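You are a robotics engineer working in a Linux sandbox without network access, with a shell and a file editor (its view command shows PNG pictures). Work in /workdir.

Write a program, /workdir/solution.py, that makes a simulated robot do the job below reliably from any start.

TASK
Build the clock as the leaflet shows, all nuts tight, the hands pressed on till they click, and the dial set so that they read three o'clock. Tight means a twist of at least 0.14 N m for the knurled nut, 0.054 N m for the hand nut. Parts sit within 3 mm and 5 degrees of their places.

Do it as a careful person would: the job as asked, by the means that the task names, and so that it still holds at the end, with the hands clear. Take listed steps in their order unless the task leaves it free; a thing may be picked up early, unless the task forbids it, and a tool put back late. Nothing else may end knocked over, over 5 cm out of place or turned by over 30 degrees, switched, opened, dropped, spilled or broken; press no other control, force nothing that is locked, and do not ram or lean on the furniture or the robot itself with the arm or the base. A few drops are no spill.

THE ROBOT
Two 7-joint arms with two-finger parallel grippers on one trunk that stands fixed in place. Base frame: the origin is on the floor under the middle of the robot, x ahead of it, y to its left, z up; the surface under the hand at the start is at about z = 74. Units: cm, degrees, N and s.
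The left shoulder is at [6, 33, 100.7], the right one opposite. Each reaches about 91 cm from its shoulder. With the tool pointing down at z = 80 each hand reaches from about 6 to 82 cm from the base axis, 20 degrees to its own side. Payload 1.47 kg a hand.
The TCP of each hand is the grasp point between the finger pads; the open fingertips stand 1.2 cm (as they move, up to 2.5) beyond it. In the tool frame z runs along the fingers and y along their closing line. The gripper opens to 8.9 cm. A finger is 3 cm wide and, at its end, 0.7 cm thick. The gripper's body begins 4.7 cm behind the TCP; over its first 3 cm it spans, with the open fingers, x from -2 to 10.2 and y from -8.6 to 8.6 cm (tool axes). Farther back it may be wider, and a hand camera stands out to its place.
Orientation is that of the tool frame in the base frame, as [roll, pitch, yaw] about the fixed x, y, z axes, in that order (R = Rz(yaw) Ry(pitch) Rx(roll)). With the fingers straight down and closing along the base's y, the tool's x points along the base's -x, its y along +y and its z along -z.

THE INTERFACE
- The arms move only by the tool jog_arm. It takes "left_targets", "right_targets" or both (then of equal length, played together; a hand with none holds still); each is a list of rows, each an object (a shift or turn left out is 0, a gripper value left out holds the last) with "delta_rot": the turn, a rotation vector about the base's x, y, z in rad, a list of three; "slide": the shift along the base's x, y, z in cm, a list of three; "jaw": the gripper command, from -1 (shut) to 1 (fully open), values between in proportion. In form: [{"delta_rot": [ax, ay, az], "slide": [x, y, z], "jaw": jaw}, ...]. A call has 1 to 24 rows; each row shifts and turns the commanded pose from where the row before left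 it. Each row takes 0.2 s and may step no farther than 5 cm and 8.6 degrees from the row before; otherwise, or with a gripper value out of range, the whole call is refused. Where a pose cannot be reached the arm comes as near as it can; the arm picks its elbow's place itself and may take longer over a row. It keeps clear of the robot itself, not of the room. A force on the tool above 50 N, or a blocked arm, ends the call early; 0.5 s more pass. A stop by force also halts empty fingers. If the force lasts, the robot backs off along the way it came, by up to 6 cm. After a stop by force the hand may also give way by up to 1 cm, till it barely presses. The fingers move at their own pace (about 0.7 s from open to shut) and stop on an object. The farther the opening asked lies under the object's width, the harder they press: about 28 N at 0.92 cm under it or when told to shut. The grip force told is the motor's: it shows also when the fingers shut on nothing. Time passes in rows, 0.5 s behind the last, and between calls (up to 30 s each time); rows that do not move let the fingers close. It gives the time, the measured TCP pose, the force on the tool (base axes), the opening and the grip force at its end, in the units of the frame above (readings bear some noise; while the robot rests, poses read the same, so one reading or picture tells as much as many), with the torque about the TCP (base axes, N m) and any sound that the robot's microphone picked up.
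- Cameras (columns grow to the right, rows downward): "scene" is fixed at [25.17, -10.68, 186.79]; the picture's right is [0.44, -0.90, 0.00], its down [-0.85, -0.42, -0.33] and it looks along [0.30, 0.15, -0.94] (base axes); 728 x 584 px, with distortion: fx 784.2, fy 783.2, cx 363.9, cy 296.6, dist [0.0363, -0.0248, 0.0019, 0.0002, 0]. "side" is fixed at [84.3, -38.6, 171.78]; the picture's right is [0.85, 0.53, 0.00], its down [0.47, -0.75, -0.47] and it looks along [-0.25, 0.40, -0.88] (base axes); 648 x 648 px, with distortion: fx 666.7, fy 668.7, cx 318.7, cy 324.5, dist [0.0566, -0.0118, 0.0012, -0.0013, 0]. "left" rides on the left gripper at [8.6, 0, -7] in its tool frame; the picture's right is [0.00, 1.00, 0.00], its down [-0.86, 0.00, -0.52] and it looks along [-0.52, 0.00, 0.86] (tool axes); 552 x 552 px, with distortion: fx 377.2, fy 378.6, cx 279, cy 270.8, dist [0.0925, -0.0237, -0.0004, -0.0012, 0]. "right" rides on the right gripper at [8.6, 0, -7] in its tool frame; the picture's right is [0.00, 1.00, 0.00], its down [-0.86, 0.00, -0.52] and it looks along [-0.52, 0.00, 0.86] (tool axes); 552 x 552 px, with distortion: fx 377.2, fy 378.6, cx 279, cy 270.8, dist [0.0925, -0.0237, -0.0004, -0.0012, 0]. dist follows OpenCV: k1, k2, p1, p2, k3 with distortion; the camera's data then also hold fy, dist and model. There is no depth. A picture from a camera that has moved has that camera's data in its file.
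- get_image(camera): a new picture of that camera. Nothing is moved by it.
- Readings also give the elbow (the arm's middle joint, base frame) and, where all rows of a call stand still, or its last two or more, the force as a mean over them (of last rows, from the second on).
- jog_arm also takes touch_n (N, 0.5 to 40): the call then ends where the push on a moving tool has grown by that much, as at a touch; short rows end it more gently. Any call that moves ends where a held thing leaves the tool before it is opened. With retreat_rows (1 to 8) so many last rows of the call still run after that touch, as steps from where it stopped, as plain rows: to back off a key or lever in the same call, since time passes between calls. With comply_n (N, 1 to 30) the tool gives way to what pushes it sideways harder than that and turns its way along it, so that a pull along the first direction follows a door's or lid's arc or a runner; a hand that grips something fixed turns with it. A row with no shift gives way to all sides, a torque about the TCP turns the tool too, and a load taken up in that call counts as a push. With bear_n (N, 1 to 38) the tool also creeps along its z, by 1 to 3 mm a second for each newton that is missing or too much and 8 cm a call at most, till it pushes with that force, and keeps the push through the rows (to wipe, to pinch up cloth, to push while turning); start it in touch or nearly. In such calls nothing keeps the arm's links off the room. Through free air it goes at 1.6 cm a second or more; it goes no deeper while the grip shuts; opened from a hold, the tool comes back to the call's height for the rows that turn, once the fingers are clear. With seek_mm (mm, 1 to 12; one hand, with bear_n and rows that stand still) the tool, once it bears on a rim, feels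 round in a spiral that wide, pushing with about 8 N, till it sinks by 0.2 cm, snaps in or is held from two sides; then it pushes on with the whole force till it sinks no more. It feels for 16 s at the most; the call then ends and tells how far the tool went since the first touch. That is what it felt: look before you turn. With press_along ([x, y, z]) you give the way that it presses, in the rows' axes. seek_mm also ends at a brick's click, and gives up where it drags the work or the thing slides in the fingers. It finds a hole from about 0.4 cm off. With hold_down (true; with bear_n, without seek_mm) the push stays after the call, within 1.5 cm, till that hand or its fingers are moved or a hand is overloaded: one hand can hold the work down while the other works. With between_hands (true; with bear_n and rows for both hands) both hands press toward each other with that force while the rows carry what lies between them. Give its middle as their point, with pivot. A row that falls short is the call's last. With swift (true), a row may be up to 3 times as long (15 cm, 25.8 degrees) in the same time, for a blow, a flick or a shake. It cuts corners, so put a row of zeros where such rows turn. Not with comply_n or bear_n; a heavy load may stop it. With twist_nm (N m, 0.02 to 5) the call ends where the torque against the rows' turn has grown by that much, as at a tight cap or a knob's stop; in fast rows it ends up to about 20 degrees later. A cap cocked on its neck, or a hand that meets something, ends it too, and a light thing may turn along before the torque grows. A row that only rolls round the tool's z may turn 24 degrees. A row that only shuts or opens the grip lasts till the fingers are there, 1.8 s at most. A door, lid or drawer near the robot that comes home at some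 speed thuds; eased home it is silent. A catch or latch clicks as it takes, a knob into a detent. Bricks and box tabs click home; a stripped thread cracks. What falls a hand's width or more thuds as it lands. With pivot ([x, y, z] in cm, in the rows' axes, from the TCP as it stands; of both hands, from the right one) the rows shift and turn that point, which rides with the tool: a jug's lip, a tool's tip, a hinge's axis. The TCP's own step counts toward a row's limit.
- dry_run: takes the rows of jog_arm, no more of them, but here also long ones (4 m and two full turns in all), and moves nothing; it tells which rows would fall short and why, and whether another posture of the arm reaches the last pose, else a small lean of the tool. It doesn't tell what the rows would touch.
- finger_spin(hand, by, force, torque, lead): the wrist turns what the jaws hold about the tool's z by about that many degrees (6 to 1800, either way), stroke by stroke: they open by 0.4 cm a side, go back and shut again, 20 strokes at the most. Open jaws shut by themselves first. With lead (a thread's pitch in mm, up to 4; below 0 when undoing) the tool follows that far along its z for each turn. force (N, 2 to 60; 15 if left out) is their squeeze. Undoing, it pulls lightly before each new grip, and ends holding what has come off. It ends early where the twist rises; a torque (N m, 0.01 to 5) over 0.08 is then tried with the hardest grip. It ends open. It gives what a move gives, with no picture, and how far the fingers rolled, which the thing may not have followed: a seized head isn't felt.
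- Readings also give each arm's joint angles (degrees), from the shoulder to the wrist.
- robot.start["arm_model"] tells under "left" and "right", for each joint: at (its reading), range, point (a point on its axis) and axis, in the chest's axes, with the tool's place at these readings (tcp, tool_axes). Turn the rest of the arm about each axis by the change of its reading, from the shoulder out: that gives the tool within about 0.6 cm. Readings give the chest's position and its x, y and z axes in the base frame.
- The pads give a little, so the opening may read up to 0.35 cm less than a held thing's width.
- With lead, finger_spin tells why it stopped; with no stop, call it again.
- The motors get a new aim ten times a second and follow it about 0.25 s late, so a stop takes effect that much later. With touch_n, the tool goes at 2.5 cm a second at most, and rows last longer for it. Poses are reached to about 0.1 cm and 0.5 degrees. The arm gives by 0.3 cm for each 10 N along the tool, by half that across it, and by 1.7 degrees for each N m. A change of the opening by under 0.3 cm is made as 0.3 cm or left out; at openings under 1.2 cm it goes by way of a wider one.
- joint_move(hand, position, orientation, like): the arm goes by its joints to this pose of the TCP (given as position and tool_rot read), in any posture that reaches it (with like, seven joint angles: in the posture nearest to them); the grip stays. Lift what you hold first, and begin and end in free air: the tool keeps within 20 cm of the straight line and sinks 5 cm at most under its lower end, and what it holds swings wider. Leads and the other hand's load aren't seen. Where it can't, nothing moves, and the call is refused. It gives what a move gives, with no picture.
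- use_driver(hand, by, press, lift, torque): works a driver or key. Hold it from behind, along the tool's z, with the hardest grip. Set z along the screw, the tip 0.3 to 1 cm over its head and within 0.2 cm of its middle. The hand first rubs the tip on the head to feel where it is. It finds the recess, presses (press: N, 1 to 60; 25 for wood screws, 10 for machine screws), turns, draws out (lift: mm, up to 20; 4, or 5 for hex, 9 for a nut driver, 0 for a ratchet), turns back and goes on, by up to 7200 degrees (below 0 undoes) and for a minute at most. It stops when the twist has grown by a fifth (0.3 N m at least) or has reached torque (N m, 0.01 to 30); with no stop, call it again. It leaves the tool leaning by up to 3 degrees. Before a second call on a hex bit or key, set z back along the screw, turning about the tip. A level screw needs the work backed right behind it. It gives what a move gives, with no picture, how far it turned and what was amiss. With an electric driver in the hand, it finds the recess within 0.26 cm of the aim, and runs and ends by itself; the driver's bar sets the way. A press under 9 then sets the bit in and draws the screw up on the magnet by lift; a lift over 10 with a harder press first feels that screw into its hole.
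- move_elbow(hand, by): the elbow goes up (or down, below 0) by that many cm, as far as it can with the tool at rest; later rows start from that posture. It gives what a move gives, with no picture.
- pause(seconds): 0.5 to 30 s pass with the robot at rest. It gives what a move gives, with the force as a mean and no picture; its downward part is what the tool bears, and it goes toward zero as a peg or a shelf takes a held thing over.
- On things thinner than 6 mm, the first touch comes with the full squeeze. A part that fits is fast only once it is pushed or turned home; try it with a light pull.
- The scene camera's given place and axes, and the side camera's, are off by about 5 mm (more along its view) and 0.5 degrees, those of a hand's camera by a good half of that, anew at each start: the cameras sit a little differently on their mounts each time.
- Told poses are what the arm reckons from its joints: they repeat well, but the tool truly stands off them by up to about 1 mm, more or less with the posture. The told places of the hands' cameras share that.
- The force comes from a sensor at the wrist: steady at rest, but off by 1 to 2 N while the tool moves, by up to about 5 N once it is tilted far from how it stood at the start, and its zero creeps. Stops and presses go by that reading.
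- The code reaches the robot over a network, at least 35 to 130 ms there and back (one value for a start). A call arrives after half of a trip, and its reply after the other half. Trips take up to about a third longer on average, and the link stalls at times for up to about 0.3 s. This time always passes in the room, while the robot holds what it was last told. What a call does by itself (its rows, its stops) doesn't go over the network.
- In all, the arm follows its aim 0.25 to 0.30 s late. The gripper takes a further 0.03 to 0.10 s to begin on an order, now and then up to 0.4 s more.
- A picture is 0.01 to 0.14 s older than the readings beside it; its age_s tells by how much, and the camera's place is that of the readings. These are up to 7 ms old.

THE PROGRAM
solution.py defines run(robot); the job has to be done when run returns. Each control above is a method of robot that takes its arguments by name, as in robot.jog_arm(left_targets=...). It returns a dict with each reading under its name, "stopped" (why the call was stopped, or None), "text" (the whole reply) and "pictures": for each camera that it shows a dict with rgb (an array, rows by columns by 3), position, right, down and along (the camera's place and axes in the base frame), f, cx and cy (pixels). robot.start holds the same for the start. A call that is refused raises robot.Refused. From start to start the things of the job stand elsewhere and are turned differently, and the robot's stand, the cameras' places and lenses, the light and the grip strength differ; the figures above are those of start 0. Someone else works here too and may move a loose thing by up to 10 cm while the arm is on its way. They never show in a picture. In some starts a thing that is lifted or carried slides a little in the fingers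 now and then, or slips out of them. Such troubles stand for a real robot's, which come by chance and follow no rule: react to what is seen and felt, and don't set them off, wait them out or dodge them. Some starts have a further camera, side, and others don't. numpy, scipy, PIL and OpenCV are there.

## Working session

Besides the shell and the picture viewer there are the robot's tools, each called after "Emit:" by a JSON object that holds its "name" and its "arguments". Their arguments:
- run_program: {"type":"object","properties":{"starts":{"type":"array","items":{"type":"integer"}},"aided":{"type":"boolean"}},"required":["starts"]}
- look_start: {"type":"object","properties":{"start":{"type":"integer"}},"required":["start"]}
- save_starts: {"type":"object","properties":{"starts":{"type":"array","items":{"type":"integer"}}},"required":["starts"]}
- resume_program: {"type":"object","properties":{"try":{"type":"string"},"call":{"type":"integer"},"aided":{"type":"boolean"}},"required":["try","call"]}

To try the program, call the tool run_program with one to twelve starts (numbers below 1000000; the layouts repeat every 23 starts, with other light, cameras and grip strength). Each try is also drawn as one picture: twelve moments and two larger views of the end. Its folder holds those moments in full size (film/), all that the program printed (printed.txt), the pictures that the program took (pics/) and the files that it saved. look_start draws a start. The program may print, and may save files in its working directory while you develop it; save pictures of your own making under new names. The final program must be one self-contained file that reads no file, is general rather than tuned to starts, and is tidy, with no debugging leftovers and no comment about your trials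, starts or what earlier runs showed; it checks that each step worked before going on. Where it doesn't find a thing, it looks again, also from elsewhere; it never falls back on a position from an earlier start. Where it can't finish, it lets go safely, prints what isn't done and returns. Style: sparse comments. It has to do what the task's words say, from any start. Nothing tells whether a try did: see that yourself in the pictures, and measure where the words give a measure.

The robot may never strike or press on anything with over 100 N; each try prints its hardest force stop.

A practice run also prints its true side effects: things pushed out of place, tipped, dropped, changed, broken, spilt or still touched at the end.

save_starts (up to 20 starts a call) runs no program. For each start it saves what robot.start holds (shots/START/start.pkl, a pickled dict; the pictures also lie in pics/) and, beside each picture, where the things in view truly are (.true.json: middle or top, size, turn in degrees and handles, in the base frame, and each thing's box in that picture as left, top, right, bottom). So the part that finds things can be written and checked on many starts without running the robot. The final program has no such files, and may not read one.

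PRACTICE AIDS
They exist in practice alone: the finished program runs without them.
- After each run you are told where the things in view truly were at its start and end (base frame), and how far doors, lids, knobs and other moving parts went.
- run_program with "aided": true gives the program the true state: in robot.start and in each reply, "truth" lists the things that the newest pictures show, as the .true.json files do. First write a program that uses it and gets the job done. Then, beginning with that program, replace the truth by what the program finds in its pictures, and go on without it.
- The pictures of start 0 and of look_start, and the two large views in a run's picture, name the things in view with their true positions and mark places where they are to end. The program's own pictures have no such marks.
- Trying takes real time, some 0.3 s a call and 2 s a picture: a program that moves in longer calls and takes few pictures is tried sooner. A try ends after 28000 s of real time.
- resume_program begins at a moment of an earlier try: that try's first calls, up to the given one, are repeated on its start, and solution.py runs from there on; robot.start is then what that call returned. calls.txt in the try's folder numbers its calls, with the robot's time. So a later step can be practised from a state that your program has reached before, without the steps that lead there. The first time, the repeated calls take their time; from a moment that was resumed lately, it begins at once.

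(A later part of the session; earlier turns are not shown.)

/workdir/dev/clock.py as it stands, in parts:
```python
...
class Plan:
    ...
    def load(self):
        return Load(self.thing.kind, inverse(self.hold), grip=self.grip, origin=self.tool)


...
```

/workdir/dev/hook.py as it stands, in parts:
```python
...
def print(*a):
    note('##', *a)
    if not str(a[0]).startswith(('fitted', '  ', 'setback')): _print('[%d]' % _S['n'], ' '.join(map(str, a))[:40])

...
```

```bash
cd /workdir/dev; sed -n 1,360p src/g_job.py
```

```text
# ---------------------------------------------------------------- the job

@dataclass
class Step:
    """A part's place on the plinth. Heights are those of its foot."""
    kind: str
    at: tuple
    entry: float        # just over its pin
    rest: float         # where it stops when it is put on
    seat: float = None  # where it ends after screwing or pressing
    lead: float = 0
    torque: float = 0

    def __post_init__(self):
        self.seat = self.seat or self.rest


@dataclass
class Plan:
    cost: float
    thing: Thing
    arm: Arm
    grip: Grip
    hold: np.ndarray    # the tool's pose in the part's frame
    direct: bool        # whether the part can be fitted with this hold

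    @property
    def tool(self):
        return self.thing.pose @ self.hold

    def load(self):
        return Load(self.thing.kind, inverse(self.hold), grip=self.grip, origin=self.tool)


def nut_step(at, stud_top):
    return Step("knurled nut", at, stud_top, stud_top - 0.63, stud_top - 1.22, 1.0, 0.22)


STEPS = [Step(kind, at, 11.5 if at == CENTRE_PIN else 6.6, 2.5) for kind, at in PINS.items()] + [
    Step("front plate", CENTRE_PIN, 11.5, 6.8),
    nut_step(PILLARS[0], 8.4), nut_step(PILLARS[1], 8.4),
    Step("bell", BELL_PILLAR, 6.3, 4.6), nut_step(BELL_PILLAR, 7.65),
    Step("chapter ring", CENTRE_PIN, 8.5, 8.0),
    Step("hour hand", CENTRE_PIN, 11.5, 8.7, 8.5), Step("minute hand", CENTRE_PIN, 11.5, 9.7, 9.5),
    Step("hand nut", CENTRE_PIN, 11.5, 11.05, 10.55, 0.8, 0.11),
]
OVER_PINS = 12.7
UPRIGHT_REACH, FULL_REACH = 69.6, 88.0
TRIES = 12


class Workshop:
    """What is where on the table, and the plans that follow from it."""

    def __init__(self, robot):
        self.arms = [Arm(robot, side) for side in ("left", "right")]
        self.todo = list(STEPS)
        self.plinth = self.ground = None
        self.loose, self.fitted, self.doubts, self.misses = [], [], [], []
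        self.handled, self.brought = set(), False
        self.was_bare = as_map(np.zeros(len(CELLS), bool))

    def other(self, arm):
        return self.arms[arm is self.arms[0]]

    def built(self):
        return [Thing(thing.kind, self.plinth.pose @ thing.pose) for thing in self.fitted]

    def large(self):
        return [self.plinth] + [thing for thing in self.loose if thing.kind in LARGE]

    def clutter(self, but=None):
        things = [self.plinth, *self.built(), *(thing for thing in self.loose if thing is not but)]
        return np.vstack([self.ground.low] + [thing.cloud() for thing in things])

    def obstacles(self, near=None, but=None):
        cloud = np.vstack([self.ground.bulky, self.clutter(but)])
        return cloud if near is None else cloud[np.linalg.norm(cloud[:, :2] - near[:2], axis=1) < 34]

    def goal(self, step, height, yaw=0):
        return self.plinth.pose @ shift(*step.at, height) @ turn(Z, yaw)

    def in_place(self, thing, step):
        x, y, z = (inverse(self.goal(step, 0)) @ thing.pose)[:3, 3]
        leaning = np.radians(tilt(thing.pose)) * thing.shape.radius > 0.4
        return np.hypot(x, y) < 0.45 and step.seat - 0.5 < z < step.rest + 0.3 and not leaning

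    # -------- looking

    def survey(self, variant):
        """Looks at the whole table from above with both hands, each time from slightly other places."""
        near, far, inner = ((42, 73, 9), (37, 66, 3), (48, 71, 15))[variant % 3]
        for arm in sorted(self.arms, key=lambda arm: -abs(arm.pose[1, 3])):
            arm.park()
        views = []
        for arm in self.arms:
            arm.grip(OPEN)
            ys = np.linspace(arm.home[1, 3], np.sign(arm.home[1, 3]) * inner, 3)
            pictures = [arm.picture()]
            for x, y in [(near, y) for y in ys[1:]] + [(far, y) for y in ys[::-1]]:
                arm.swing(arm.lookout(x, y))
                pictures.append(arm.picture())
            arm.swing(arm.home)
            if arm.mount is None:
                arm.green = table_colour(pictures)
                mount, score = camera_mount(pictures, arm.green)
                arm.mount = mount if score > 0.5 else CAMERA
            views += [arm.view(picture) for picture in pictures]
        self.find_plinth(views)
        clock = [self.plinth] + self.built()
        within_reach = np.any([np.linalg.norm(CELLS - arm.shoulder, axis=1) < FULL_REACH for arm in self.arms], 0)
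        self.loose = take_stock([step.kind for step in self.todo], views, clock, self.doubts, self.handled,
                                within_reach, self.was_bare)
        self.ground = Ground(views, clock + self.loose)
        self.was_bare |= self.ground.bare
        table = CELLS[morph(self.was_bare, cv2.MORPH_OPEN, 3).ravel()]
        for arm in self.arms:
            arm.edges = np.array([table.min(0), table.max(0)])

    def find_plinth(self, views):
        poses = [thing.pose for thing in search("plinth", views, [], keep=2)[:1]]
        if self.fitted:
            poses = [pose @ turn(Z, 180 * (pose[:3, 0] @ self.plinth.pose[:3, 0] < 0)) for pose in poses]
            poses.append(self.plinth.pose)
        fits = [fit_clock(pose, self.fitted, min(views, key=lambda view: apart(view.pose, pose))) for pose in poses]
        if not fits or max(thing.score for thing in fits) < SEEN:
            raise Setback("the plinth is not to be seen")
        self.plinth = max(fits, key=Thing.credit)

    def track_plinth(self, view, load=None):
        found = fit_clock(self.plinth.pose, self.fitted, view, load)
        if found.score < SEEN:
            raise Setback("the plinth is not where it was")
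        self.plinth = found

    def close_views(self, arm, thing):
        """A picture from where the hand stands; of a puzzling thing, before it one with the hand rolled aside."""
        views, start = [], arm.pose
        if thing.puzzling:
            sides = [np.array([start @ turn(Z, roll) for roll in range(way, 10 * way, way)]) for way in (10, -10)]
            boxes, cloud = swept_boxes(OPEN, OPEN), self.obstacles(thing.middle)
            free = [poses[np.isfinite(tool_costs(arm, self.other(arm), poses, [], boxes, cloud).cumsum())] for poses in sides]
            for pose in max(free, key=len)[-1:]:
                arm.go(pose)
                views.append(arm.look())
                arm.go(start)
        return views + [arm.look()]

    def track(self, thing, views, first):
        """Measures a loose part anew and tells whether it lies as before."""
        kind, toppled = thing.kind, tilt(thing.pose) > 25
        tops = [None] if thing.astray else tops_under(kind, thing.middle, self.large())
        found = settle(kind, thing.pose, views, tops, 0.6)
        if first and kind not in LARGE:
            found = likeliest([found, identify(kind, found.pose, views, tops)], views)
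        if first and found.score < SURE:
            found = likeliest([found, *search_nearby(found, views)], views)
        if kind in NUTS and found.pose[2, 2] * (1 if collar_shows(found, views) else -1) > 0.9:
            found = settle(kind, flipped(kind, found.pose, views[-1]), views, tops, 0.6)
        last = windows(thing.shape, found.pose, views[-1:])
        score = min(found.score, 1.6 * agreement(thing.shape, found.pose[None], last, 0.1)[0])
        least = 0.27 if toppled or thing.astray or not first else 0.4
        if score < least - 0.06 * min(2, sum(thing.resembles(doubt) for doubt in self.doubts)):
            self.doubts.append(thing)
            raise Setback(f"the {kind} is not where it was seen")
        shifted = np.linalg.norm(found.middle - thing.middle)
        turned = np.degrees(np.linalg.norm(rotation_between(thing.pose, found.pose)))
        thing.pose, thing.score, thing.astray = found.pose, found.score, found.astray
        return shifted < 1.0 and turned < 10

    def search_clock(self, step):
        """Looks closely for a part that has come to lie somewhere on the clock, and returns it or None."""
        arm = min(self.arms, key=lambda arm: np.linalg.norm(arm.shoulder - self.plinth.pose[:2, 3]))
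        self.other(arm).park()
        views = []
        for x, y, _ in apply(self.plinth.pose, [(-8, 3, 0), (0, -6, 0), (8, 3, 0)]):
            arm.swing(arm.lookout(min(x, 72), y, 106))
            views.append(arm.look())
            self.track_plinth(views[-1])
        return search_astray(step.kind, views, [self.plinth] + self.built(), self.doubts)

    def inspect(self, view, step, yaw, height):
        """How the part sits in its place, in the plinth's frame; None if it is not to be seen there."""
        shape, goal = SHAPES[step.kind], self.goal(step, height, yaw)
        views = windows(shape, goal, [view])
        if not views:
            return None
        if step.kind in POINTERS:
            goal = best_yaw(shape, goal, views, np.arange(-180, 180, 2), 0.1)
        ring = step.kind == "chapter ring"
        spread = (0.1, 0.1, 0.25 if ring else 0.1, 0, 0, shape.period and 2)
        pose, score = fit(shape, goal, views, spread, grains_for(step.kind, goal, views, 0.6))
        least = {"chapter ring": 0.45, "centre wheel": 0.12}.get(step.kind, SEEN + 0.1 * (step.kind in POINTERS))
        if score < least or ring and (pose - goal)[2, 3] > 0.27:
            return None
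        return Thing(step.kind, inverse(self.plinth.pose) @ pose, score)

    # -------- planning

    def fitting_costs(self, arm, step, tools):
        grip, axis = GRIPS[step.kind], self.goal(step, 0)[:3, 3]
        cloud = self.obstacles(axis)
        cloud = cloud[np.linalg.norm(cloud[:, :2] - axis[:2], axis=1) > 0.85]
        beside = [shift(z=OVER_PINS - step.seat) @ tools]
        costs = tool_costs(arm, self.other(arm), tools, beside, swept_boxes(grip.width, grip.width + 0.9), cloud)
        cameras = (tools @ CAMERA)[:, :2, 3]
        return costs + np.linalg.norm(cameras - self.plinth.pose[:2, 3], axis=1) / 12

    def picking_costs(self, arm, thing, grip, holds):
        tools = thing.pose @ holds
        leans = np.degrees(np.arccos(np.clip(-tools[:, 2, 2], -1, 1)))
        costs, use = np.full(len(holds), np.inf), leans < (72 if thing.kind == "bell" else 62)
        beside = [tools[use] @ shift(z=-POISED), shift(z=LIFT) @ tools[use]]
        costs[use] = tool_costs(arm, self.other(arm), tools[use], beside, swept_boxes(grip.width, grip.opening),
                                self.obstacles(thing.middle, but=thing))
        for miss in self.misses:
            costs += 4 * ((np.linalg.norm(tools[:, :3, 3] - miss[:3, 3], axis=1) < 1.5)
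                          & (np.sum(tools[:, :3, :3] * miss[:3, :3], axis=(1, 2)) > 2.8))
        return costs + leans / 30 + 0.2 * (apart(arm.pose, arm.home) < 1)

    def direct_costs(self, arm, step, holds):
        """The cost of fitting the part with each hold."""
        period, pitches = SHAPES[step.kind].period, pitches_of(holds)
        costs, use = np.full(len(holds), np.inf), np.abs(pitches) <= GRIPS[step.kind].steepest
        for yaw in range(0, 360, period or 360):
            costs[use] = np.minimum(costs[use], self.fitting_costs(arm, step, self.goal(step, step.seat, yaw) @ holds[use]))
        if not period:
            costs = np.repeat(costs.reshape(-1, AZIMUTHS).min(1), AZIMUTHS)
        return costs + np.abs(pitches) / 8

    def plan_pick(self, thing, step, cramped=False):
        """A grasp that also fits the part if there is one, else one that puts it down in a better way; or None."""
        families = [] if cramped else [grasps(thing)]
        if cramped or tilt(thing.pose) > 25:
            families += pinches(thing, cramped)
        plans = []
        for arm in self.arms:
            for grip, holds, costs in families:
                costs = costs + self.picking_costs(arm, thing, grip, holds)
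                if grip is GRIPS[thing.kind]:
                    direct = costs + self.direct_costs(arm, step, holds)
                    plans.append(Plan(direct.min(), thing, arm, grip, holds[direct.argmin()], True))
                pitches = pitches_of(holds)
                costs += np.abs(pitches) / 30 + righting_cost(thing.kind, least_leans(thing.kind, holds)) + (14 if grip.offset else 7)
                for pitch in set(pitches[np.isfinite(costs)]):
                    best = np.where(pitches == pitch, costs, np.inf).argmin()
                    plans.append(Plan(costs[best], thing, arm, grip, holds[best], False))
        for plan in sorted(plans, key=lambda plan: plan.cost):
            if np.isfinite(plan.cost) and (plan.direct or next(self.rests(plan.arm, step, plan.load(), thing), None) is not None):
                return plan
        return None if cramped else self.plan_pick(thing, step, True)

    def plan_fit(self, arm, step):
        """The yaw on the plinth at which the held part is best put on, or None."""
        grip, load = GRIPS[step.kind], arm.held
        if load.grip is not grip or abs(load.pitch) > grip.steepest + 4:
            return None
        yaws = np.arange(0, 360, load.shape.period or 10)
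        tools = np.array([self.goal(step, step.seat, yaw) for yaw in yaws]) @ inverse(load.pose)
        costs = self.fitting_costs(arm, step, tools) - 0.2 * tools[:, :3, 0] @ arm.pose[:3, 0]
        return yaws[costs.argmin()] if np.isfinite(costs.min()) else None

    def rests(self, arm, step, load, but=None):
        """Yields tool poses for putting a held part on the bare table, as upright as may be and in easy reach."""
        cloud, target = self.obstacles(but=but), self.goal(step, 0)[:2, 3]
        bare = self.ground.bare & (height_map(cloud) == TABLE)
        room = cv2.distanceTransform(np.pad(bare, 1).astype(np.uint8), cv2.DIST_L2, 3)[1:-1, 1:-1]
        fitter = min(self.arms, key=lambda arm: np.linalg.norm(arm.shoulder - target))
        cells = CELLS[(room.ravel() > 2) & (CELLS % 3 == 0).all(1) & (np.abs(CELLS[:, 1]) < 45)]
        distances = np.linalg.norm(cells - fitter.shoulder, axis=1)
        awkward = np.maximum(0, np.abs(distances - 47) - 10) / 4 + np.linalg.norm(cells - target, axis=1) / 40
        boxes, options = swept_boxes(load.grip.width, load.grip.opening), []
        for lean in (np.clip(load.pitch, -52, 74), 0, 30, 45, 55, 62, 70, -20, -28, -35, -42):
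            part = aimed(0, lean) @ load.pose
            foot = apply(part, load.shape.cloud)[:, 2].min()
            fall = max(0, foot - lowest_point(aimed(0, lean), boxes) + 0.12)
            base = shift(*-apply(part, load.shape.middle)[:2], TABLE + fall - foot) @ aimed(0, lean)
            options.append((righting_cost(load.kind, tilt(part)) + 4 * fall, base))
        for trouble, base in sorted(options, key=lambda option: option[0]):
            tools = np.tile([turn(Z, yaw) @ base for yaw in range(0, 360, 30)], (len(cells), 1, 1))
            tools[:, :2, 3] += np.repeat(cells, 12, 0)
            outline = apply(load.pose, load.shape.cloud[::len(load.shape.cloud) // 60 + 1])
            margins = room[cell_index(outline @ tools[:, :3, :3].transpose(0, 2, 1) + tools[:, None, :3, 3])].min(1)
            costs = np.repeat(awkward, 12) + np.maximum(0, (8 if trouble > 10 else 6) - margins) / 2
            costs -= 0.15 * np.sum(tools[:, :3, :3] * load.origin[:3, :3], axis=(1, 2))
            order = np.argsort(costs, kind="stable")
            order = order[(margins[order] > 1.5) & (np.repeat(distances, 12)[order] < 66)]
            for batch in np.array_split(order[:720], 6):
                beside = [shift(z=LIFT) @ tools[batch], tools[batch] @ shift(z=-LIFT)]
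                total = costs[batch] + tool_costs(arm, self.other(arm), tools[batch], beside, boxes, cloud)
                yield from (tools[batch[i]] for i in np.argsort(total)[:4] if np.isfinite(total[i]))


class Job(Workshop):
    """The moves that build the clock."""

    # -------- a part in the fingers

    def gauge(self, arm, view, leaning=False):
        """Measures how the part sits in the fingers."""
        load = arm.held
        pose = view.tool @ load.pose
        across = np.cross(view.tool[:3, 1], pose[:3, 2])
        across /= np.linalg.norm(across)
        axes = frame(apply(view.tool, (0, 0, tip(load.grip.width) - 0.5)),
                     np.c_[across, np.cross(pose[:3, 2], across), pose[:3, 2]])
        views = windows(load.shape, pose, [view])
        spin, sway = load.shape.period and 1.0, 4 if load.grip.high - load.grip.low < 0.8 else 1
        spread = (0.2, 0.1, 0.1, sway, 3, 2 * spin) if leaning else (0.12, 0.05, 0, 0, 0, 1.5 * spin)
        pose, load.score = fit(load.shape, pose, views, spread, grains_for(load.kind, pose, views, 1.0)[-3:], axes)
        load.pose = load.gauged = inverse(view.tool) @ pose
        load.view = view

    def recheck(self, arm):
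        """Takes a picture, and allows for it if the part has slid or turned in the fingers."""
        load, view = arm.held, arm.look()
        shape, grip = load.shape, load.grip
        slide, likeness = slide_between(shape, load.gauged, load.view, view, max(0.6, grip.high - grip.low))
        if likeness > 0.35:
            load.pose = inverse(view.tool) @ shift(z=-slide * (abs(slide) > 0.12)) @ view.tool @ load.gauged
        pose = view.tool @ load.pose
        views = windows(shape, pose, [view])
        grains = grains_for(load.kind, pose, views, 1.0)[-3:]
        spread = (0.15, 0.05, 0.15, 3, 5, shape.period and (3 if load.kind in LARGE else 8))
        turned, score = fit(shape, pose, views, spread, grains, view.tool @ shift(z=tip(grip.width) - 0.5))
        if score > max(0.45, agreement(shape, pose[None], views, grains[-1])[0] + 0.22):
            load.pose = load.gauged = inverse(view.tool) @ turned
            load.view = view
        return view

    def pick(self, step):
        """Takes up a loose part for this step and returns the arm that holds it."""
        things = [thing for thing in self.loose if thing.kind == step.kind]
        if not things:
            self.doubts = [doubt for doubt in self.doubts if doubt.kind != step.kind]
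            raise Setback(f"no {step.kind} is to be seen")
        for _ in range(4):
            plans = [plan for thing in things if (plan := self.plan_pick(thing, step))]
            if not plans:
                self.doubts += things
                raise Setback(f"the {step.kind} cannot be grasped where it lies")
            plan = min(plans, key=lambda plan: plan.cost - 8 * plan.thing.credit())
            self.other(plan.arm).park()
            plan.arm.travel(plan.arm.standing_back(plan.tool), opening=OPEN)
            views = self.close_views(plan.arm, plan.thing)
            if self.track(plan.thing, views, True):
                plan.arm.go(plan.tool @ shift(z=-POISED), opening=plan.grip.opening)
                if self.track(plan.thing, views + [plan.arm.look()], False) and plan.arm.reach([plan.tool])[0][0]:
                    self.grasp(plan)
                    return plan.arm
            things = [plan.thing]
        raise Setback(f"the {step.kind} does not lie still")

    def close_on(self, arm, tool, grip):
        """Goes in along the tool and shuts the fingers; tells whether something of the right width is between them."""
        arm.go(tool @ shift(z=-3.5))
        arm.glide(tool, step=0.7, touch_n=7)
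        return apart(arm.pose, tool) < 0.45 and abs(arm.grip(0) - grip.width) < 0.4
```

```bash
cd /workdir/dev; sed -n 360,720p src/g_job.py
```

```text
        return apart(arm.pose, tool) < 0.45 and abs(arm.grip(0) - grip.width) < 0.4

    def grasp(self, plan):
        arm, thing, lean = plan.arm, plan.thing, tilt(plan.thing.pose)
        # A flat ring on the bare table is caught only by fingertips that brush the table.
        flat = thing.kind == "chapter ring" and thing.pose[2, 3] < TABLE + 0.2
        if not self.close_on(arm, shift(z=-0.17 * flat) @ plan.tool, plan.grip):
            self.misses.append(plan.tool)
            raise Setback(f"the fingers missed the {thing.kind}")
        self.loose.remove(thing)
        self.handled.add(thing.kind)
        arm.held = plan.load()
        arm.held.pose = shift(z=(inverse(arm.pose) @ plan.tool)[2, 3]) @ arm.held.pose
        if lean < 25:
            self.gauge(arm, arm.look(), lean > 1)
        else:
            arm.held.gauged, arm.held.view = arm.held.pose, arm.look()
        # On the clock, other parts may overhang the fingers.
        way = Z / 8 - plan.tool[:3, 2] if thing.astray and plan.tool[2, 2] > -0.95 else Z
        if not arm.lift(LIFT if way is Z else POISED + 1, 1.0, way):
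            arm.glide(plan.tool, step=0.5, touch_n=15)
            self.let_go(arm, plan.grip.opening)
            self.doubts.append(thing)
            raise Setback(f"the {thing.kind} is caught on something")

    def carry(self, arm, *goals):
        """Takes the held part to the first of the goals that has a low way, else over the top to the first of all."""
        clutter = self.clutter()
        for goal in goals:
            if (path := low_path(arm, self.other(arm), goal, clutter, self.ground)) is not None:
                if not arm.follow(path):
                    break
                arm.go(goal, step=2.0)
                return goal
        arm.travel(goals[0])
        return goals[0]

    def set_down(self, arm, step):
        """Puts the held part on a free spot of the table, or else back where it lay; tells whether it stands."""
        load = arm.held
        for _ in range(3):
            rests = list(islice(self.rests(arm, step, load), 8)) or [load.origin]
            alike = [rest for rest in rests if abs(rest[2, 2] - rests[0][2, 2]) < 0.01]
            tool = shift(z=-LIFT) @ self.carry(arm, *(shift(z=LIFT) @ rest for rest in alike))
            arm.glide(shift(z=1.2) @ tool, step=0.8, touch_n=5)
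            arm.glide(shift(z=-0.15) @ tool, step=0.2, touch_n=3.5)
            if arm.pose[2, 3] < tool[2, 3] + 1.1:
                break
            self.ground.bare[as_map(np.linalg.norm(CELLS - tool[:2, 3], axis=1) < 5)] = False
        self.let_go(arm, load.grip.opening)
        pose = tool @ load.pose
        self.loose.append(Thing(load.kind, shift(*pose[:2, 3], TABLE) @ turn(Z, heading(pose)), 0.5))
        arm.go(shift(z=0.15) @ arm.pose, shift(z=0.15) @ arm.pose @ shift(z=-LIFT), step=1.2)
        return tilt(pose) <= STEADY[load.kind]

    def let_go(self, arm, opening):
        arm.held = None
        arm.grip(opening)

    def draw_near(self):
        """Slides the plinth a little by its long pin if a pillar stands too far off for an upright hand."""
        pillars = apply(self.plinth.pose, at_height([*PILLARS, BELL_PILLAR], 0))[:, :2]

        def farthest(slide):
            return np.min([np.linalg.norm(pillars + slide - arm.shoulder, axis=1) for arm in self.arms], 0).max()

        slides = [slide for length in (1.5, 2.5, 3.5, 4.3) for slide in spokes(24)[:, :2] * length
                  if farthest(slide) < UPRIGHT_REACH - 0.5]
        if farthest(0) < UPRIGHT_REACH or not slides or len(self.todo) < 4:
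            return
        around = cKDTree(np.vstack([self.ground.low, self.ground.bulky] + [thing.cloud() for thing in self.loose])[:, :2])
        foot = self.plinth.pieces()[0][:, :2]
        slide = max(slides, key=lambda slide: min(2.5, around.query(foot + slide)[0].min()) - np.linalg.norm(slide) / 4)
        grip, pin = Grip(0.48, 8.9, 11), apply(self.plinth.pose, (*CENTRE_PIN, 0))
        arm = min(self.arms, key=lambda arm: np.linalg.norm(arm.shoulder - pin[:2]))
        facing = np.degrees(np.arctan2(*(arm.shoulder - pin[:2])[::-1]))
        hold = shift(*CENTRE_PIN, grip.low + tip(grip.width)) @ aimed(facing + 90 - heading(self.plinth.pose))
        self.other(arm).park()
        arm.travel(shift(z=5) @ self.plinth.pose @ hold, opening=4.0)
        self.track_plinth(arm.look())
        held = self.close_on(arm, self.plinth.pose @ hold, grip)
        if held:
            arm.glide(shift(*slide) @ arm.pose, step=0.3, touch_n=20)
        arm.grip(4.0)
        arm.go(shift(z=5) @ arm.pose)
        self.survey(0)

    # -------- putting a part on

    def aim(self, arm, step, yaw, height):
        return self.goal(step, height, yaw) @ inverse(arm.held.pose)

    def height(self, arm):
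        return (inverse(self.plinth.pose) @ arm.pose @ arm.held.pose)[2, 3]

    def lower(self, arm, step):
        """Lets the part down its pin under a light push; tells whether it got to its rest."""
        ring = step.kind == "chapter ring"
        push = {"bear_n": 3 if ring else 4, "press_along": [0, 0, -1]}
        remedies = ["seek"] * 2 if step.lead else ["circle" if ring else "seek", "wiggle"] * 2
        gap = self.height(arm) - step.rest
        # A nut sinks so little that its height counts only once it has felt round for the stud.
        enough = -np.inf if step.lead else 0.2
        for _ in range(18):
            arm.jog([{}] * int(np.clip(6 * gap + 3, 3, 24)), comply_n=2, **push)
            before, gap = gap, self.height(arm) - step.rest
            if gap < -0.5:
                return False
            if before - gap > 0.12:
                continue
            if gap > 0.2 or step.lead and len(remedies) < 2:
                self.recheck(arm)
                gap = self.height(arm) - step.rest
            if gap < enough:
                return True
            if not remedies:
                break
            remedy, enough = remedies.pop(0), 0.26 if step.lead else 0.35
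            if remedy == "seek" and (step.lead or gap > step.entry - step.rest - 0.45):
                if "held from two sides" not in str(arm.jog([{}] * 3, seek_mm=3, **push)):
                    enough = 0.22
            elif remedy == "circle":
                spiral = np.vstack([spokes(11) * 0.1, spokes(11) * 0.2, [0, 0, 0]])
                arm.jog([jog_row(slide) for slide in np.diff(spiral, axis=0, prepend=0)], comply_n=2.5, **push)
            else:
                swing = Z * np.radians(0.5 if step.kind in LARGE else 2.0)
                pivot = (arm.pose @ arm.held.pose)[:3, 3] - arm.pose[:3, 3]
                rows = [jog_row(0 * Z, way * swing) for way in [1] * 4 + [-1] * 8 + [1] * 4]
                arm.jog(rows, comply_n=2, pivot=pivot.tolist(), **push)
            gap = self.height(arm) - step.rest
        return False

    def put_on(self, arm, step, yaw):
        """Puts the held part on its pin and keeps hold of it."""
        self.carry(arm, self.aim(arm, step, yaw, OVER_PINS))
        self.brought = True
        for _ in range(2):
            self.track_plinth(self.recheck(arm), arm.held)
            arm.go(self.aim(arm, step, yaw, OVER_PINS))
            if step.entry < OVER_PINS - 2:
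                arm.go(self.aim(arm, step, yaw, step.entry + 0.9), step=1.0, touch_n=6)
                self.track_plinth(self.recheck(arm), arm.held)
            arm.go(self.aim(arm, step, yaw, step.entry + 0.8), self.aim(arm, step, yaw, step.entry + 0.25), step=0.4)
            if self.lower(arm, step):
                # The part on its pin tells more exactly than any picture where the plinth stands.
                error = (arm.pose @ arm.held.pose - self.goal(step, 0))[:2, 3]
                self.plinth.pose = shift(*error) @ self.plinth.pose
                return
            if not arm.lift(step.entry + 1.2 - self.height(arm), 0.4, comply_n=2):
                # What would lift the clock is on its pin.
                arm.jog([{}] * 5, bear_n=4, comply_n=2, press_along=[0, 0, -1])
                return
            arm.go(shift(z=OVER_PINS - self.height(arm)) @ arm.pose)
        raise Setback(f"the {step.kind} does not go onto its pin")

    def place(self, step):
        """Fetches a part and puts it on; returns the arm, its hold of the part, and the part's yaw on the plinth."""
        for _ in range(5):
            arm = self.pick(step)
            if (yaw := self.plan_fit(arm, step)) is not None:
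                hold = inverse(arm.held.pose)
                self.put_on(arm, step, yaw)
                return arm, hold, yaw
            if not self.set_down(arm, step):
                self.survey(0)
        raise Setback(f"no grasp was found with which the {step.kind} can be fitted")

    def feel_for(self, step):
        """Like place, for a part that is in its place already; None if the fingers do not find it there."""
        grip, holds, costs = grasps(Thing(step.kind, self.goal(step, step.rest)))
        holds, costs = holds[pitches_of(holds) == 0], costs[pitches_of(holds) == 0]
        options = [(costs + self.fitting_costs(arm, step, self.goal(step, step.seat) @ holds), arm) for arm in self.arms]
        costs, arm = min(options, key=lambda option: option[0].min())
        if not np.isfinite(costs.min()):
            return None
        hold = holds[costs.argmin()]
        self.other(arm).park()
        arm.travel(self.goal(step, OVER_PINS) @ hold, opening=4.5 + grip.offset / 2)
        self.track_plinth(arm.look())
        arm.go(self.goal(step, OVER_PINS) @ hold, opening=grip.width + 1.0)
        if self.close_on(arm, self.goal(step, step.rest) @ hold, grip):
            return arm, hold, 0
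        self.withdraw(arm, step)
        return None

    def withdraw(self, arm, step):
        """Opens the fingers, lifts them over the pins and takes a picture."""
        opening, top = GRIPS[step.kind].width + 0.9, self.plinth.pose[2, 3] + OVER_PINS + 3.5
        self.let_go(arm, max(opening, arm.read("opening")))
        arm.go(shift(z=2.0) @ arm.pose, step=0.8)
        arm.go(shift(z=max(2.0, top - arm.pose[2, 3])) @ arm.pose, opening=max(4.5, opening))
        return arm.look()

    # -------- making it fast

    def screw(self, arm, step, hold):
        """Runs the nut down till the twist has risen to the torque wanted."""
        self.let_go(arm, GRIPS[step.kind].width + 0.8)
        spot = frame(self.goal(step, step.rest)[:3, 3]) @ turn(Z, heading(arm.pose @ inverse(hold)))
        arm.glide(spot @ shift(*-hold[:2, 3]) @ hold, step=0.3, touch_n=5)
        rolled = 0
        while rolled < 360 * (10 * (step.rest - step.seat) / step.lead + 2):
            stopped = arm.command("finger_spin", hand=arm.side, by=1100, lead=step.lead, torque=step.torque)
            rolled += max(90, abs(arm.reply["fingers rolled"]))
            if "torque" in str(stopped):
                return
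            if stopped:
                break
        raise Setback(f"the {step.kind} does not come tight")

    def true_up(self, arm, step, hold, view, height, within):
        """Turns a part on its pin till it points as the leaflet shows."""
        grip = GRIPS[step.kind]
        for _ in range(8):
            if (seen := self.inspect(view, step, 0, height)) is None:
                break
            error = wrap(heading(seen.pose))
            if abs(error) < within:
                return
            # The fingers keep clear of the arms or the blade, and of as much of the clock as they can.
            turned = np.clip(error, -40, 40)
            start = self.goal(step, height + 0.03, turned)
            arm.go(shift(z=3.5) @ start @ hold, opening=grip.width + 0.9)
            if not self.close_on(arm, start @ hold, grip):
                break
            arm.go(*(start @ turn(Z, -turned * share) @ hold for share in (0.25, 0.5, 0.75, 1)))
            view = self.withdraw(arm, step)
        raise Setback(f"the {step.kind} does not point the right way")

    def press(self, arm, step):
        """Presses a hand home with the fingertips on its boss; tells whether it clicked."""
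        gap = 0.75
        x, y = arm.pose[:2, 0]
        boss = frame(self.goal(step, step.rest + 1.0)[:3, 3]) @ aimed(np.degrees(np.arctan2(y, x))) @ shift(z=-tip(gap))
        arm.go(shift(z=3.2) @ boss, opening=1.5)
        arm.go(shift(z=0.4) @ boss, step=1.0)
        arm.grip(gap)
        for force in (8, 16, 24, 32, 38, None):
            if force:
                arm.jog([{}] * 5, bear_n=force, comply_n=3)
            else:
                arm.jog([jog_row(-0.06 * Z)] * 4 + [{}] * 2)
            if clicked := "snap" in str(arm.reply.get("heard")):
                break
        arm.glide(shift(z=0.5 + 0.07 * max(0, arm.read("force")[2])) @ arm.pose, step=0.5, comply_n=3)
        return clicked

    def is_fast(self, arm, step, hold):
        """Tries a hand with a light pull."""
        tool = self.goal(step, step.seat + 0.1) @ hold
        arm.go(shift(z=3.5) @ tool, opening=GRIPS[step.kind].width + 0.9)
        if not self.close_on(arm, tool, GRIPS[step.kind]):
            return False
        resists = arm.glide(shift(z=0.5) @ tool, step=0.05, touch_n=3) is not None
        arm.glide(tool, step=0.1, touch_n=6)
        return resists

    def perform(self, step, placed):
        arm, hold, yaw = placed
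        if step.lead:
            self.screw(arm, step, hold)
        view = self.withdraw(arm, step)
        if step.kind in POINTERS:
            self.true_up(arm, step, hold, view, step.rest, 1.8)
        elif not self.inspect(view, step, yaw, step.seat) and (step.kind == "chapter ring" or not step.lead):
            if step.kind == "chapter ring" or not (placed := self.feel_for(step)):
                raise Setback(f"the {step.kind} is not in its place")
            self.withdraw(placed[0], step)
        if step.seat < step.rest and not step.lead:
            fast = self.press(arm, step)
            view = self.withdraw(arm, step)
            if not fast:
                fast = self.is_fast(arm, step, hold)
                view = self.withdraw(arm, step)
            if not fast:
                raise Setback(f"the {step.kind} does not click home")
            self.true_up(arm, step, hold, view, step.seat, 2.8)
        self.fitted.append(Thing(step.kind, shift(*step.at, step.seat) @ turn(Z, yaw)))

    # -------- the whole

    def clear_hands(self, step):
        for arm in self.arms:
            if arm.held:
                self.set_down(arm, step)
            elif arm.mount is not None and arm.pose[2, 3] < CRUISE - 3:
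                arm.grip(min(OPEN, arm.read("opening") + 1.0))
                arm.glide(arm.pose @ shift(z=-LIFT), step=1.0)

    def start_over(self, step, setbacks):
        """Takes stock anew. If the part may be on the clock, looks there, and takes hold of it if it is in its place."""
        self.clear_hands(step)
        self.survey(max(0, setbacks - 1))
        self.draw_near()
        wanted = sum(other.kind == step.kind for other in self.todo)
        weakest = sorted([thing.credit() for thing in self.loose if thing.kind == step.kind] + [0] * wanted)[-wanted]
        if not (self.brought or step.kind in self.handled and weakest < SURE):
            return None
        found = self.search_clock(step)
        there = found and self.in_place(found, step)
        astray = found and not there and found.credit() > weakest
        doubtful = max(weakest, found.credit() if astray else 0) < SURE
        placed = self.feel_for(step) if there or doubtful and (self.brought or not weakest) else None
        self.brought = placed is not None
        if astray and not placed:
            self.loose = [thing for thing in self.loose if thing.kind != found.kind
                          or np.linalg.norm(thing.middle - found.middle) > found.shape.radius] + [found]
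        return placed

    def leave(self, step):
        """Frees and parks both hands; a part that cannot be carried off is lowered where it is."""
        for attempt in range(4):
            try:
                for arm in self.arms:
                    if arm.held and attempt > 1:
                        arm.glide(shift(z=TABLE - arm.pose[2, 3]) @ arm.pose, step=0.4, touch_n=4)
                        self.let_go(arm, arm.held.grip.opening)
                self.clear_hands(step)
                for arm in self.arms:
                    arm.park()
                return
            except Setback as setback:
                print(f"setback: {setback}")

    def build(self):
        setbacks = 0
        while self.todo and setbacks < TRIES:
            step = self.todo[0]
            try:
                placed = self.start_over(step, setbacks) if setbacks or self.plinth is None else None
                self.perform(step, placed or self.place(step))
                print(f"fitted the {step.kind}")
                self.todo.pop(0)
                setbacks, self.brought = 0, False
            except Setback as setback:
                print(f"setback: {setback}")
                setbacks += 1
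        self.leave(step)
        print("not done: " + ", ".join(step.kind for step in self.todo) if self.todo else "the clock is built")


def run(robot):
    Job(robot).build()
```

```bash
cd /workdir/dev; cat ts.py; cat layruns.json; cat hook.py; cat w11.py
```

```text
# inventory on surveys of runs: ts.py RUN[:firstpic] ...
from rv import *
def stock(r,n0=0):
    N=[n for n in pics(r) if n>=n0][:12]; V=[pic(r,n) for n in N]; T=all_truth(V); t0=time.time()
    J=job(r,n0)
    if not n0: J.handled=set(); J.fitted=[]; J.todo=STEPS; J.was_bare[:]=False
    else: J.was_bare=job(r,1).was_bare
    J.find_plinth(V); C=[J.plinth]+J.built(); F=take_stock([s.kind for s in J.todo],V,C,[],J.handled|({J.todo[0].kind} if n0 else set()),np.any([np.linalg.norm(CELLS-(6,y),axis=1)<88 for y in (33,-33)],0),J.was_bare); t1=time.time(); out=[]
    J.loose=F; J.ground=Ground(V,C+F); F=F+C[:1]; used=[]
    for t in T:
        k=t['kind']
        if k not in SHAPES or (t['centre'][2]>78 and k!='plinth'): continue
        sh=SHAPES[k]; c=(sh.cloud.min(0)+sh.cloud.max(0))/2
        G=sorted([f for f in F if f.kind==k],key=lambda f:np.linalg.norm(apply(f.pose,c)-t['centre']))
        if not G or np.linalg.norm(apply(G[0].pose,c)-t['centre'])>4: out.append(k+' MISSING'); continue
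        f=G[0]; used.append(f); e=np.linalg.norm(apply(f.pose,c)-t['centre']); y=wrap(heading(f.pose)-t['yaw'],sh.period) if sh.period else 0
        if e>.45 or abs(y)>3 or abs(tilt(f.pose)-t['tilt'])>3 or f.score<.45 or t['tilt']>20: out.append('%s s%.2f e%.1f y%.0f t%.0f/%s'%(k[:8],f.score,e,y,tilt(f.pose),t['tilt']))
    out+=['FALSE %s s%.2f %s'%(f.kind,f.score,f.middle.round()) for f in F if f not in used]
    print(r,n0,'%.0fs'%(t1-t0),'; '.join(out),flush=True); return J,V
if __name__=='__main__':
  for a in sys.argv[1:]:
    r,_,n=a.partition(':'); J,V=stock(r,int(n or 0))
    if not n: pickle.dump(([(f.kind,f.pose,f.score) for f in [J.plinth]+J.loose],J.ground),open('stock/%d.pkl'%(int(r.split('start')[1])%23+46),'wb'))
{"0": "025_start92", "4": "021_start73", "2": "025_start94", "5": "025_start97", "6": "015_start52", "12": "025_start104", "1": "021_start70", "3": "025_start95", "7": "019_start53", "11": "017_start57", "13": "019_start82", "14": "019_start60", "8": "025_start100", "9": "021_start78", "10": "025_start102", "17": "024_start86", "18": "024_start87", "19": "024_start88", "20": "024_start89", "21": "024_start90", "22": "025_start114"}

# ================================================================ development hook
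import pickle, time, traceback, json, os, resource
CFG = json.load(open('/workdir/dev/cfg.json'))
np.set_printoptions(precision=2, suppress=True, linewidth=200)
_NAME = {'clock plinth': 'plinth', 'wheel board': 'board', 'spring barrel': 'barrel', 'clock anchor': 'anchor', 'clock bell': 'bell'}
_T = open('trace.txt', 'w', buffering=1)
TRIES = CFG.get('skip') or TRIES
_S = dict(n=0, t=0, truth=[], pics=0, depth=0, all=[])
_print = print
def note(*a): _print(*a, file=_T)
def print(*a):
    note('##', *a)
    if not str(a[0]).startswith(('fitted', '  ', 'setback')): _print('[%d]' % _S['n'], ' '.join(map(str, a))[:40])

class Proxy:
    def __init__(s, robot, start): s.r, s.start, s.Refused = robot, start, robot.Refused
    def __getattr__(s, name):
        def call(**k):
            try: r = getattr(s.r, name)(**k)
            except s.Refused as e:
                note('   .refused', name, e); raise
            _S['n'] += 1; _S['t'] = r.get('t', _S['t'])
            if name == 'get_image':
                _S['pics'] += 1; _S['truth'] = [t for t in r.get('truth') or [] if 'centre' in t]; _S['all'] += _S['truth']
                p = r['pictures'][k['camera']]; p['n'] = _S['n']
                pickle.dump((dict(p, rgb=cv2.imencode('.png', p['rgb'])[1]), _S['truth'], {q: v for q, v in r.items() if q not in ('pictures', 'truth', 'text')}), open('p%04d.pkl' % _S['n'], 'wb'))
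                note('   .%d pic %s' % (_S['n'], k['camera']))
                return r
            h = k.get('hand') or ('left' if 'left_targets' in k else 'right')
            rows = k.get(h + '_targets', [])
            o = {q: (np.round(v, 1).tolist() if isinstance(v, list) else v) for q, v in k.items() if q not in ('hand', h + '_targets', 'orientation', 'position', 'like', 'press_along')}
            note('   .%d %.0fs %s %s%d %s p%s F%s w%.2f J%s %s %s' % (_S['n'], _S['t'], name[:5], h[0], len(rows), o or '', np.array(r[h + '_position']), np.array(r[h + '_force']).round(1), r[h + '_opening'],
                 np.array(r[h + '_joint angles']).round().astype(int).tolist(), 'STOP ' + r['stopped'] if r['stopped'] else '', 'HEARD ' + str(r['heard']) if r.get('heard') else ''))
            if name == 'finger_spin' or 'seek_mm' in k: note('    ', {q: v for q, v in r.items() if q not in ('text', 'pictures', 'truth', 't', 'stopped') and not q.startswith(('left', 'right', 'chest'))})
            return r
        return call

def versus(kind, pose, pool=None):
    sh = SHAPES[kind]; c = (sh.cloud.min(0) + sh.cloud.max(0)) / 2; p = apply(pose, c)
    C = [t for t in (pool or _S['truth']) if _NAME.get(t['name'], t['name']) == kind]
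    o = '%s at %s y%.0f t%.0f' % (kind, pose[:3, 3], heading(pose), tilt(pose))
    if not C: return o
    t = min(C[::-1], key=lambda t: np.linalg.norm(p - t['centre']))
    return o + ' | err %s y%.1f true tilt %s foot %s' % (p - t['centre'], wrap(heading(pose) - t['yaw'], sh.period) if sh.period else 0, t['tilt'], t['foot_top_z'][0])

def after(cls, name, report):
    old = getattr(cls, name)
    def new(self, *a, **k):
        t0 = time.process_time(); out = old(self, *a, **k)
        note('%s(%.1fs):' % (name, time.process_time() - t0), report(self, out, *a, **k)); return out
    setattr(cls, name, new)

exec(open('/workdir/dev/reports.py').read())

def snapshot(job):
    robots = [a.robot for a in job.arms]
    for a in job.arms: a.robot = None; a.reply = {k: v for k, v in a.reply.items() if k not in ('pictures',)}
    pickle.dump({k: ([dict(a.__dict__, held=None) for a in v] if k == 'arms' else plain(v)) for k, v in job.__dict__.items()}, open('state%d.pkl' % _S['n'], 'wb'))
    for a, r in zip(job.arms, robots): a.robot = r
def plain(v):
    if isinstance(v, list): return [plain(x) for x in v]
    if isinstance(v, (Thing, Step, Ground)): return ('@', type(v).__name__, {k: plain(x) for k, x in v.__dict__.items()})
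    return v
def unplain(v):
    if isinstance(v, list): return [unplain(x) for x in v]
    if isinstance(v, tuple) and v and isinstance(v[0], str) and v[0] == '@':
        o = object.__new__(globals()[v[1]]); o.__dict__.update({k: unplain(x) for k, x in v[2].items()}); return o
    return v
_place = Job.place
def place(self, step):
    note('\n=== %s (call %d, %.0fs, cpu %.0f)' % (step.kind, _S['n'], _S['t'], time.process_time())); snapshot(self)
    _S['left'] = len(self.todo)
    if len(STEPS) - len(self.todo) >= CFG.get('until', 99): raise KeyboardInterrupt
    return _place(self, step)
Job.place = place

def upgrade(j):
    if j.ground is not None and j.ground.bare.ndim==1:
        j.ground.bare=np.pad(j.ground.bare.reshape(74,-1),((0,0),(10,7)))
    if getattr(j,'was_bare',None) is None or not j.was_bare.any():
        j.was_bare=j.ground.bare.copy() if j.ground is not None else as_map(np.zeros(len(CELLS),bool))
    table=CELLS[morph(j.was_bare,cv2.MORPH_OPEN,3).ravel()] if j.was_bare.any() else CELLS
    for a in j.arms: a.edges=np.array([table.min(0),table.max(0)])
    return j
def run(robot):
    try:
        if 'arm_model' in robot.start and not CFG.get('state'): job = Job(Proxy(robot, robot.start))
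        else:
            st = pickle.load(open('/workdir/runs/' + CFG['state'], 'rb')); job = object.__new__(Job); px = Proxy(robot, robot.start)
            _S['n'] = int(CFG['state'].split('state')[1][:-4])
            job.__dict__.update({k: unplain(v) for k, v in st.items()}); job.arms = [object.__new__(Arm) for _ in range(2)]
            job.todo = STEPS[-len(job.todo):]; job.brought = False
            for a, d in zip(job.arms, st['arms']): a.__dict__.update(d); a.robot = px
            upgrade(job)
        job.build()
        while CFG.get('skip') and job.todo and job.todo[0].kind != 'front plate':
            print('SKIP', job.todo.pop(0).kind); job.brought = False
            if job.todo: job.build()
    except KeyboardInterrupt: pass
    except Exception:
        note(traceback.format_exc()); _print(traceback.format_exc()[-700:])
    _print('calls %d pics %d sim %.0fs cpu %.0fs mem %dMB' % (_S['n'], _S['pics'], _S['t'], time.process_time(), resource.getrusage(0).ru_maxrss / 1024))
# close looks at wheels: cases
from rv import *
import re
C=[]; rng=np.random.default_rng(0)
for d in sorted(glob.glob('/workdir/runs/02[1-9]_*'))+sorted(glob.glob('/workdir/runs/03*_*')):
    r=os.path.basename(d)
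    if not glob.glob(d+'/state*.pkl'): continue
    P=[]; fresh=False
    for l in open(d+'/trace.txt'):
        if l.startswith('plan_pick'): P=[]; fresh=True
        if m:=re.match(r'   \.(\d+) pic',l): P.append(int(m[1]))
        if l.startswith('survey'): fresh=False
        if fresh and (l.startswith('track(') or 'not where it was seen' in l):
            fresh=False; J=job(r,P[0]); kind=J.todo[0].kind
            if kind not in HUBS[:4]: continue
            V=[pic(r,n) for n in P[:2]]; t=[t for t in V[-1].T if t['kind']==kind]; sh=SHAPES[kind]; c=(sh.cloud.min(0)+sh.cloud.max(0))/2
            th=[x for x in J.loose if x.kind==kind]
            if not t or not th or np.linalg.norm(apply(th[0].pose,c)-t[0]['centre'])>1.2 or th[0].astray: continue
            if t[0]['tilt']<25 and rng.random()>.2: continue
            for v in V: v.rep=v.T=None
            C.append(dict(r=r,n=P[0],kind=kind,V=V,pose=th[0].pose,t=t[0],tops=tops_under(kind,th[0].middle,J.large()),c=c))
pickle.dump(C,open('/tmp/wh.pkl','wb')); print(len(C),[(c['kind'][:3],c['t']['tilt']) for c in C if c['t']['tilt']>25])
```

```bash
cd /workdir/dev; export OMP_NUM_THREADS=1; L=$(python3 -c "import json;print(' '.join(json.load(open('layruns.json')).values()))"); set -- $L; (python3 ts.py ${@:1:11} > /tmp/o1.txt 2>&1 &) ; python3 ts.py ${@:12} > /tmp/o2.txt 2>&1; sleep 20; cat /tmp/o1.txt /tmp/o2.txt
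```

```text
025_start92 0 16s 
021_start73 0 20s 
025_start94 0 20s 
025_start97 0 21s 
015_start52 0 22s 
025_start104 0 23s 
021_start70 0 37s minute hand MISSING; FALSE minute hand s0.30 [91. 51. 75.]
025_start95 0 21s FALSE knurled nut s0.33 [ 79. -41.  75.]
019_start53 0 17s 
017_start57 0 19s copper w s0.33 e0.2 y0 t64/64
019_start82 0 36s copper w s0.42 e0.2 y0 t59/59; anchor s0.50 e0.1 y0 t68/68; knurled  s0.59 e0.1 y0 t8/13
019_start60 0 31s anchor s0.47 e0.3 y1 t86/86
025_start100 0 27s 
021_start78 0 22s bell s0.75 e0.2 y0 t4/0
025_start102 0 21s 
024_start86 0 19s 
024_start87 0 65s escape w s0.36 e0.1 y0 t0/0; FALSE knurled nut s0.26 [ 34. -29.  75.]
024_start88 0 16s 
024_start89 0 17s 
024_start90 0 21s FALSE knurled nut s0.34 [ 44. -59.  75.]
025_start114 0 18s 
```

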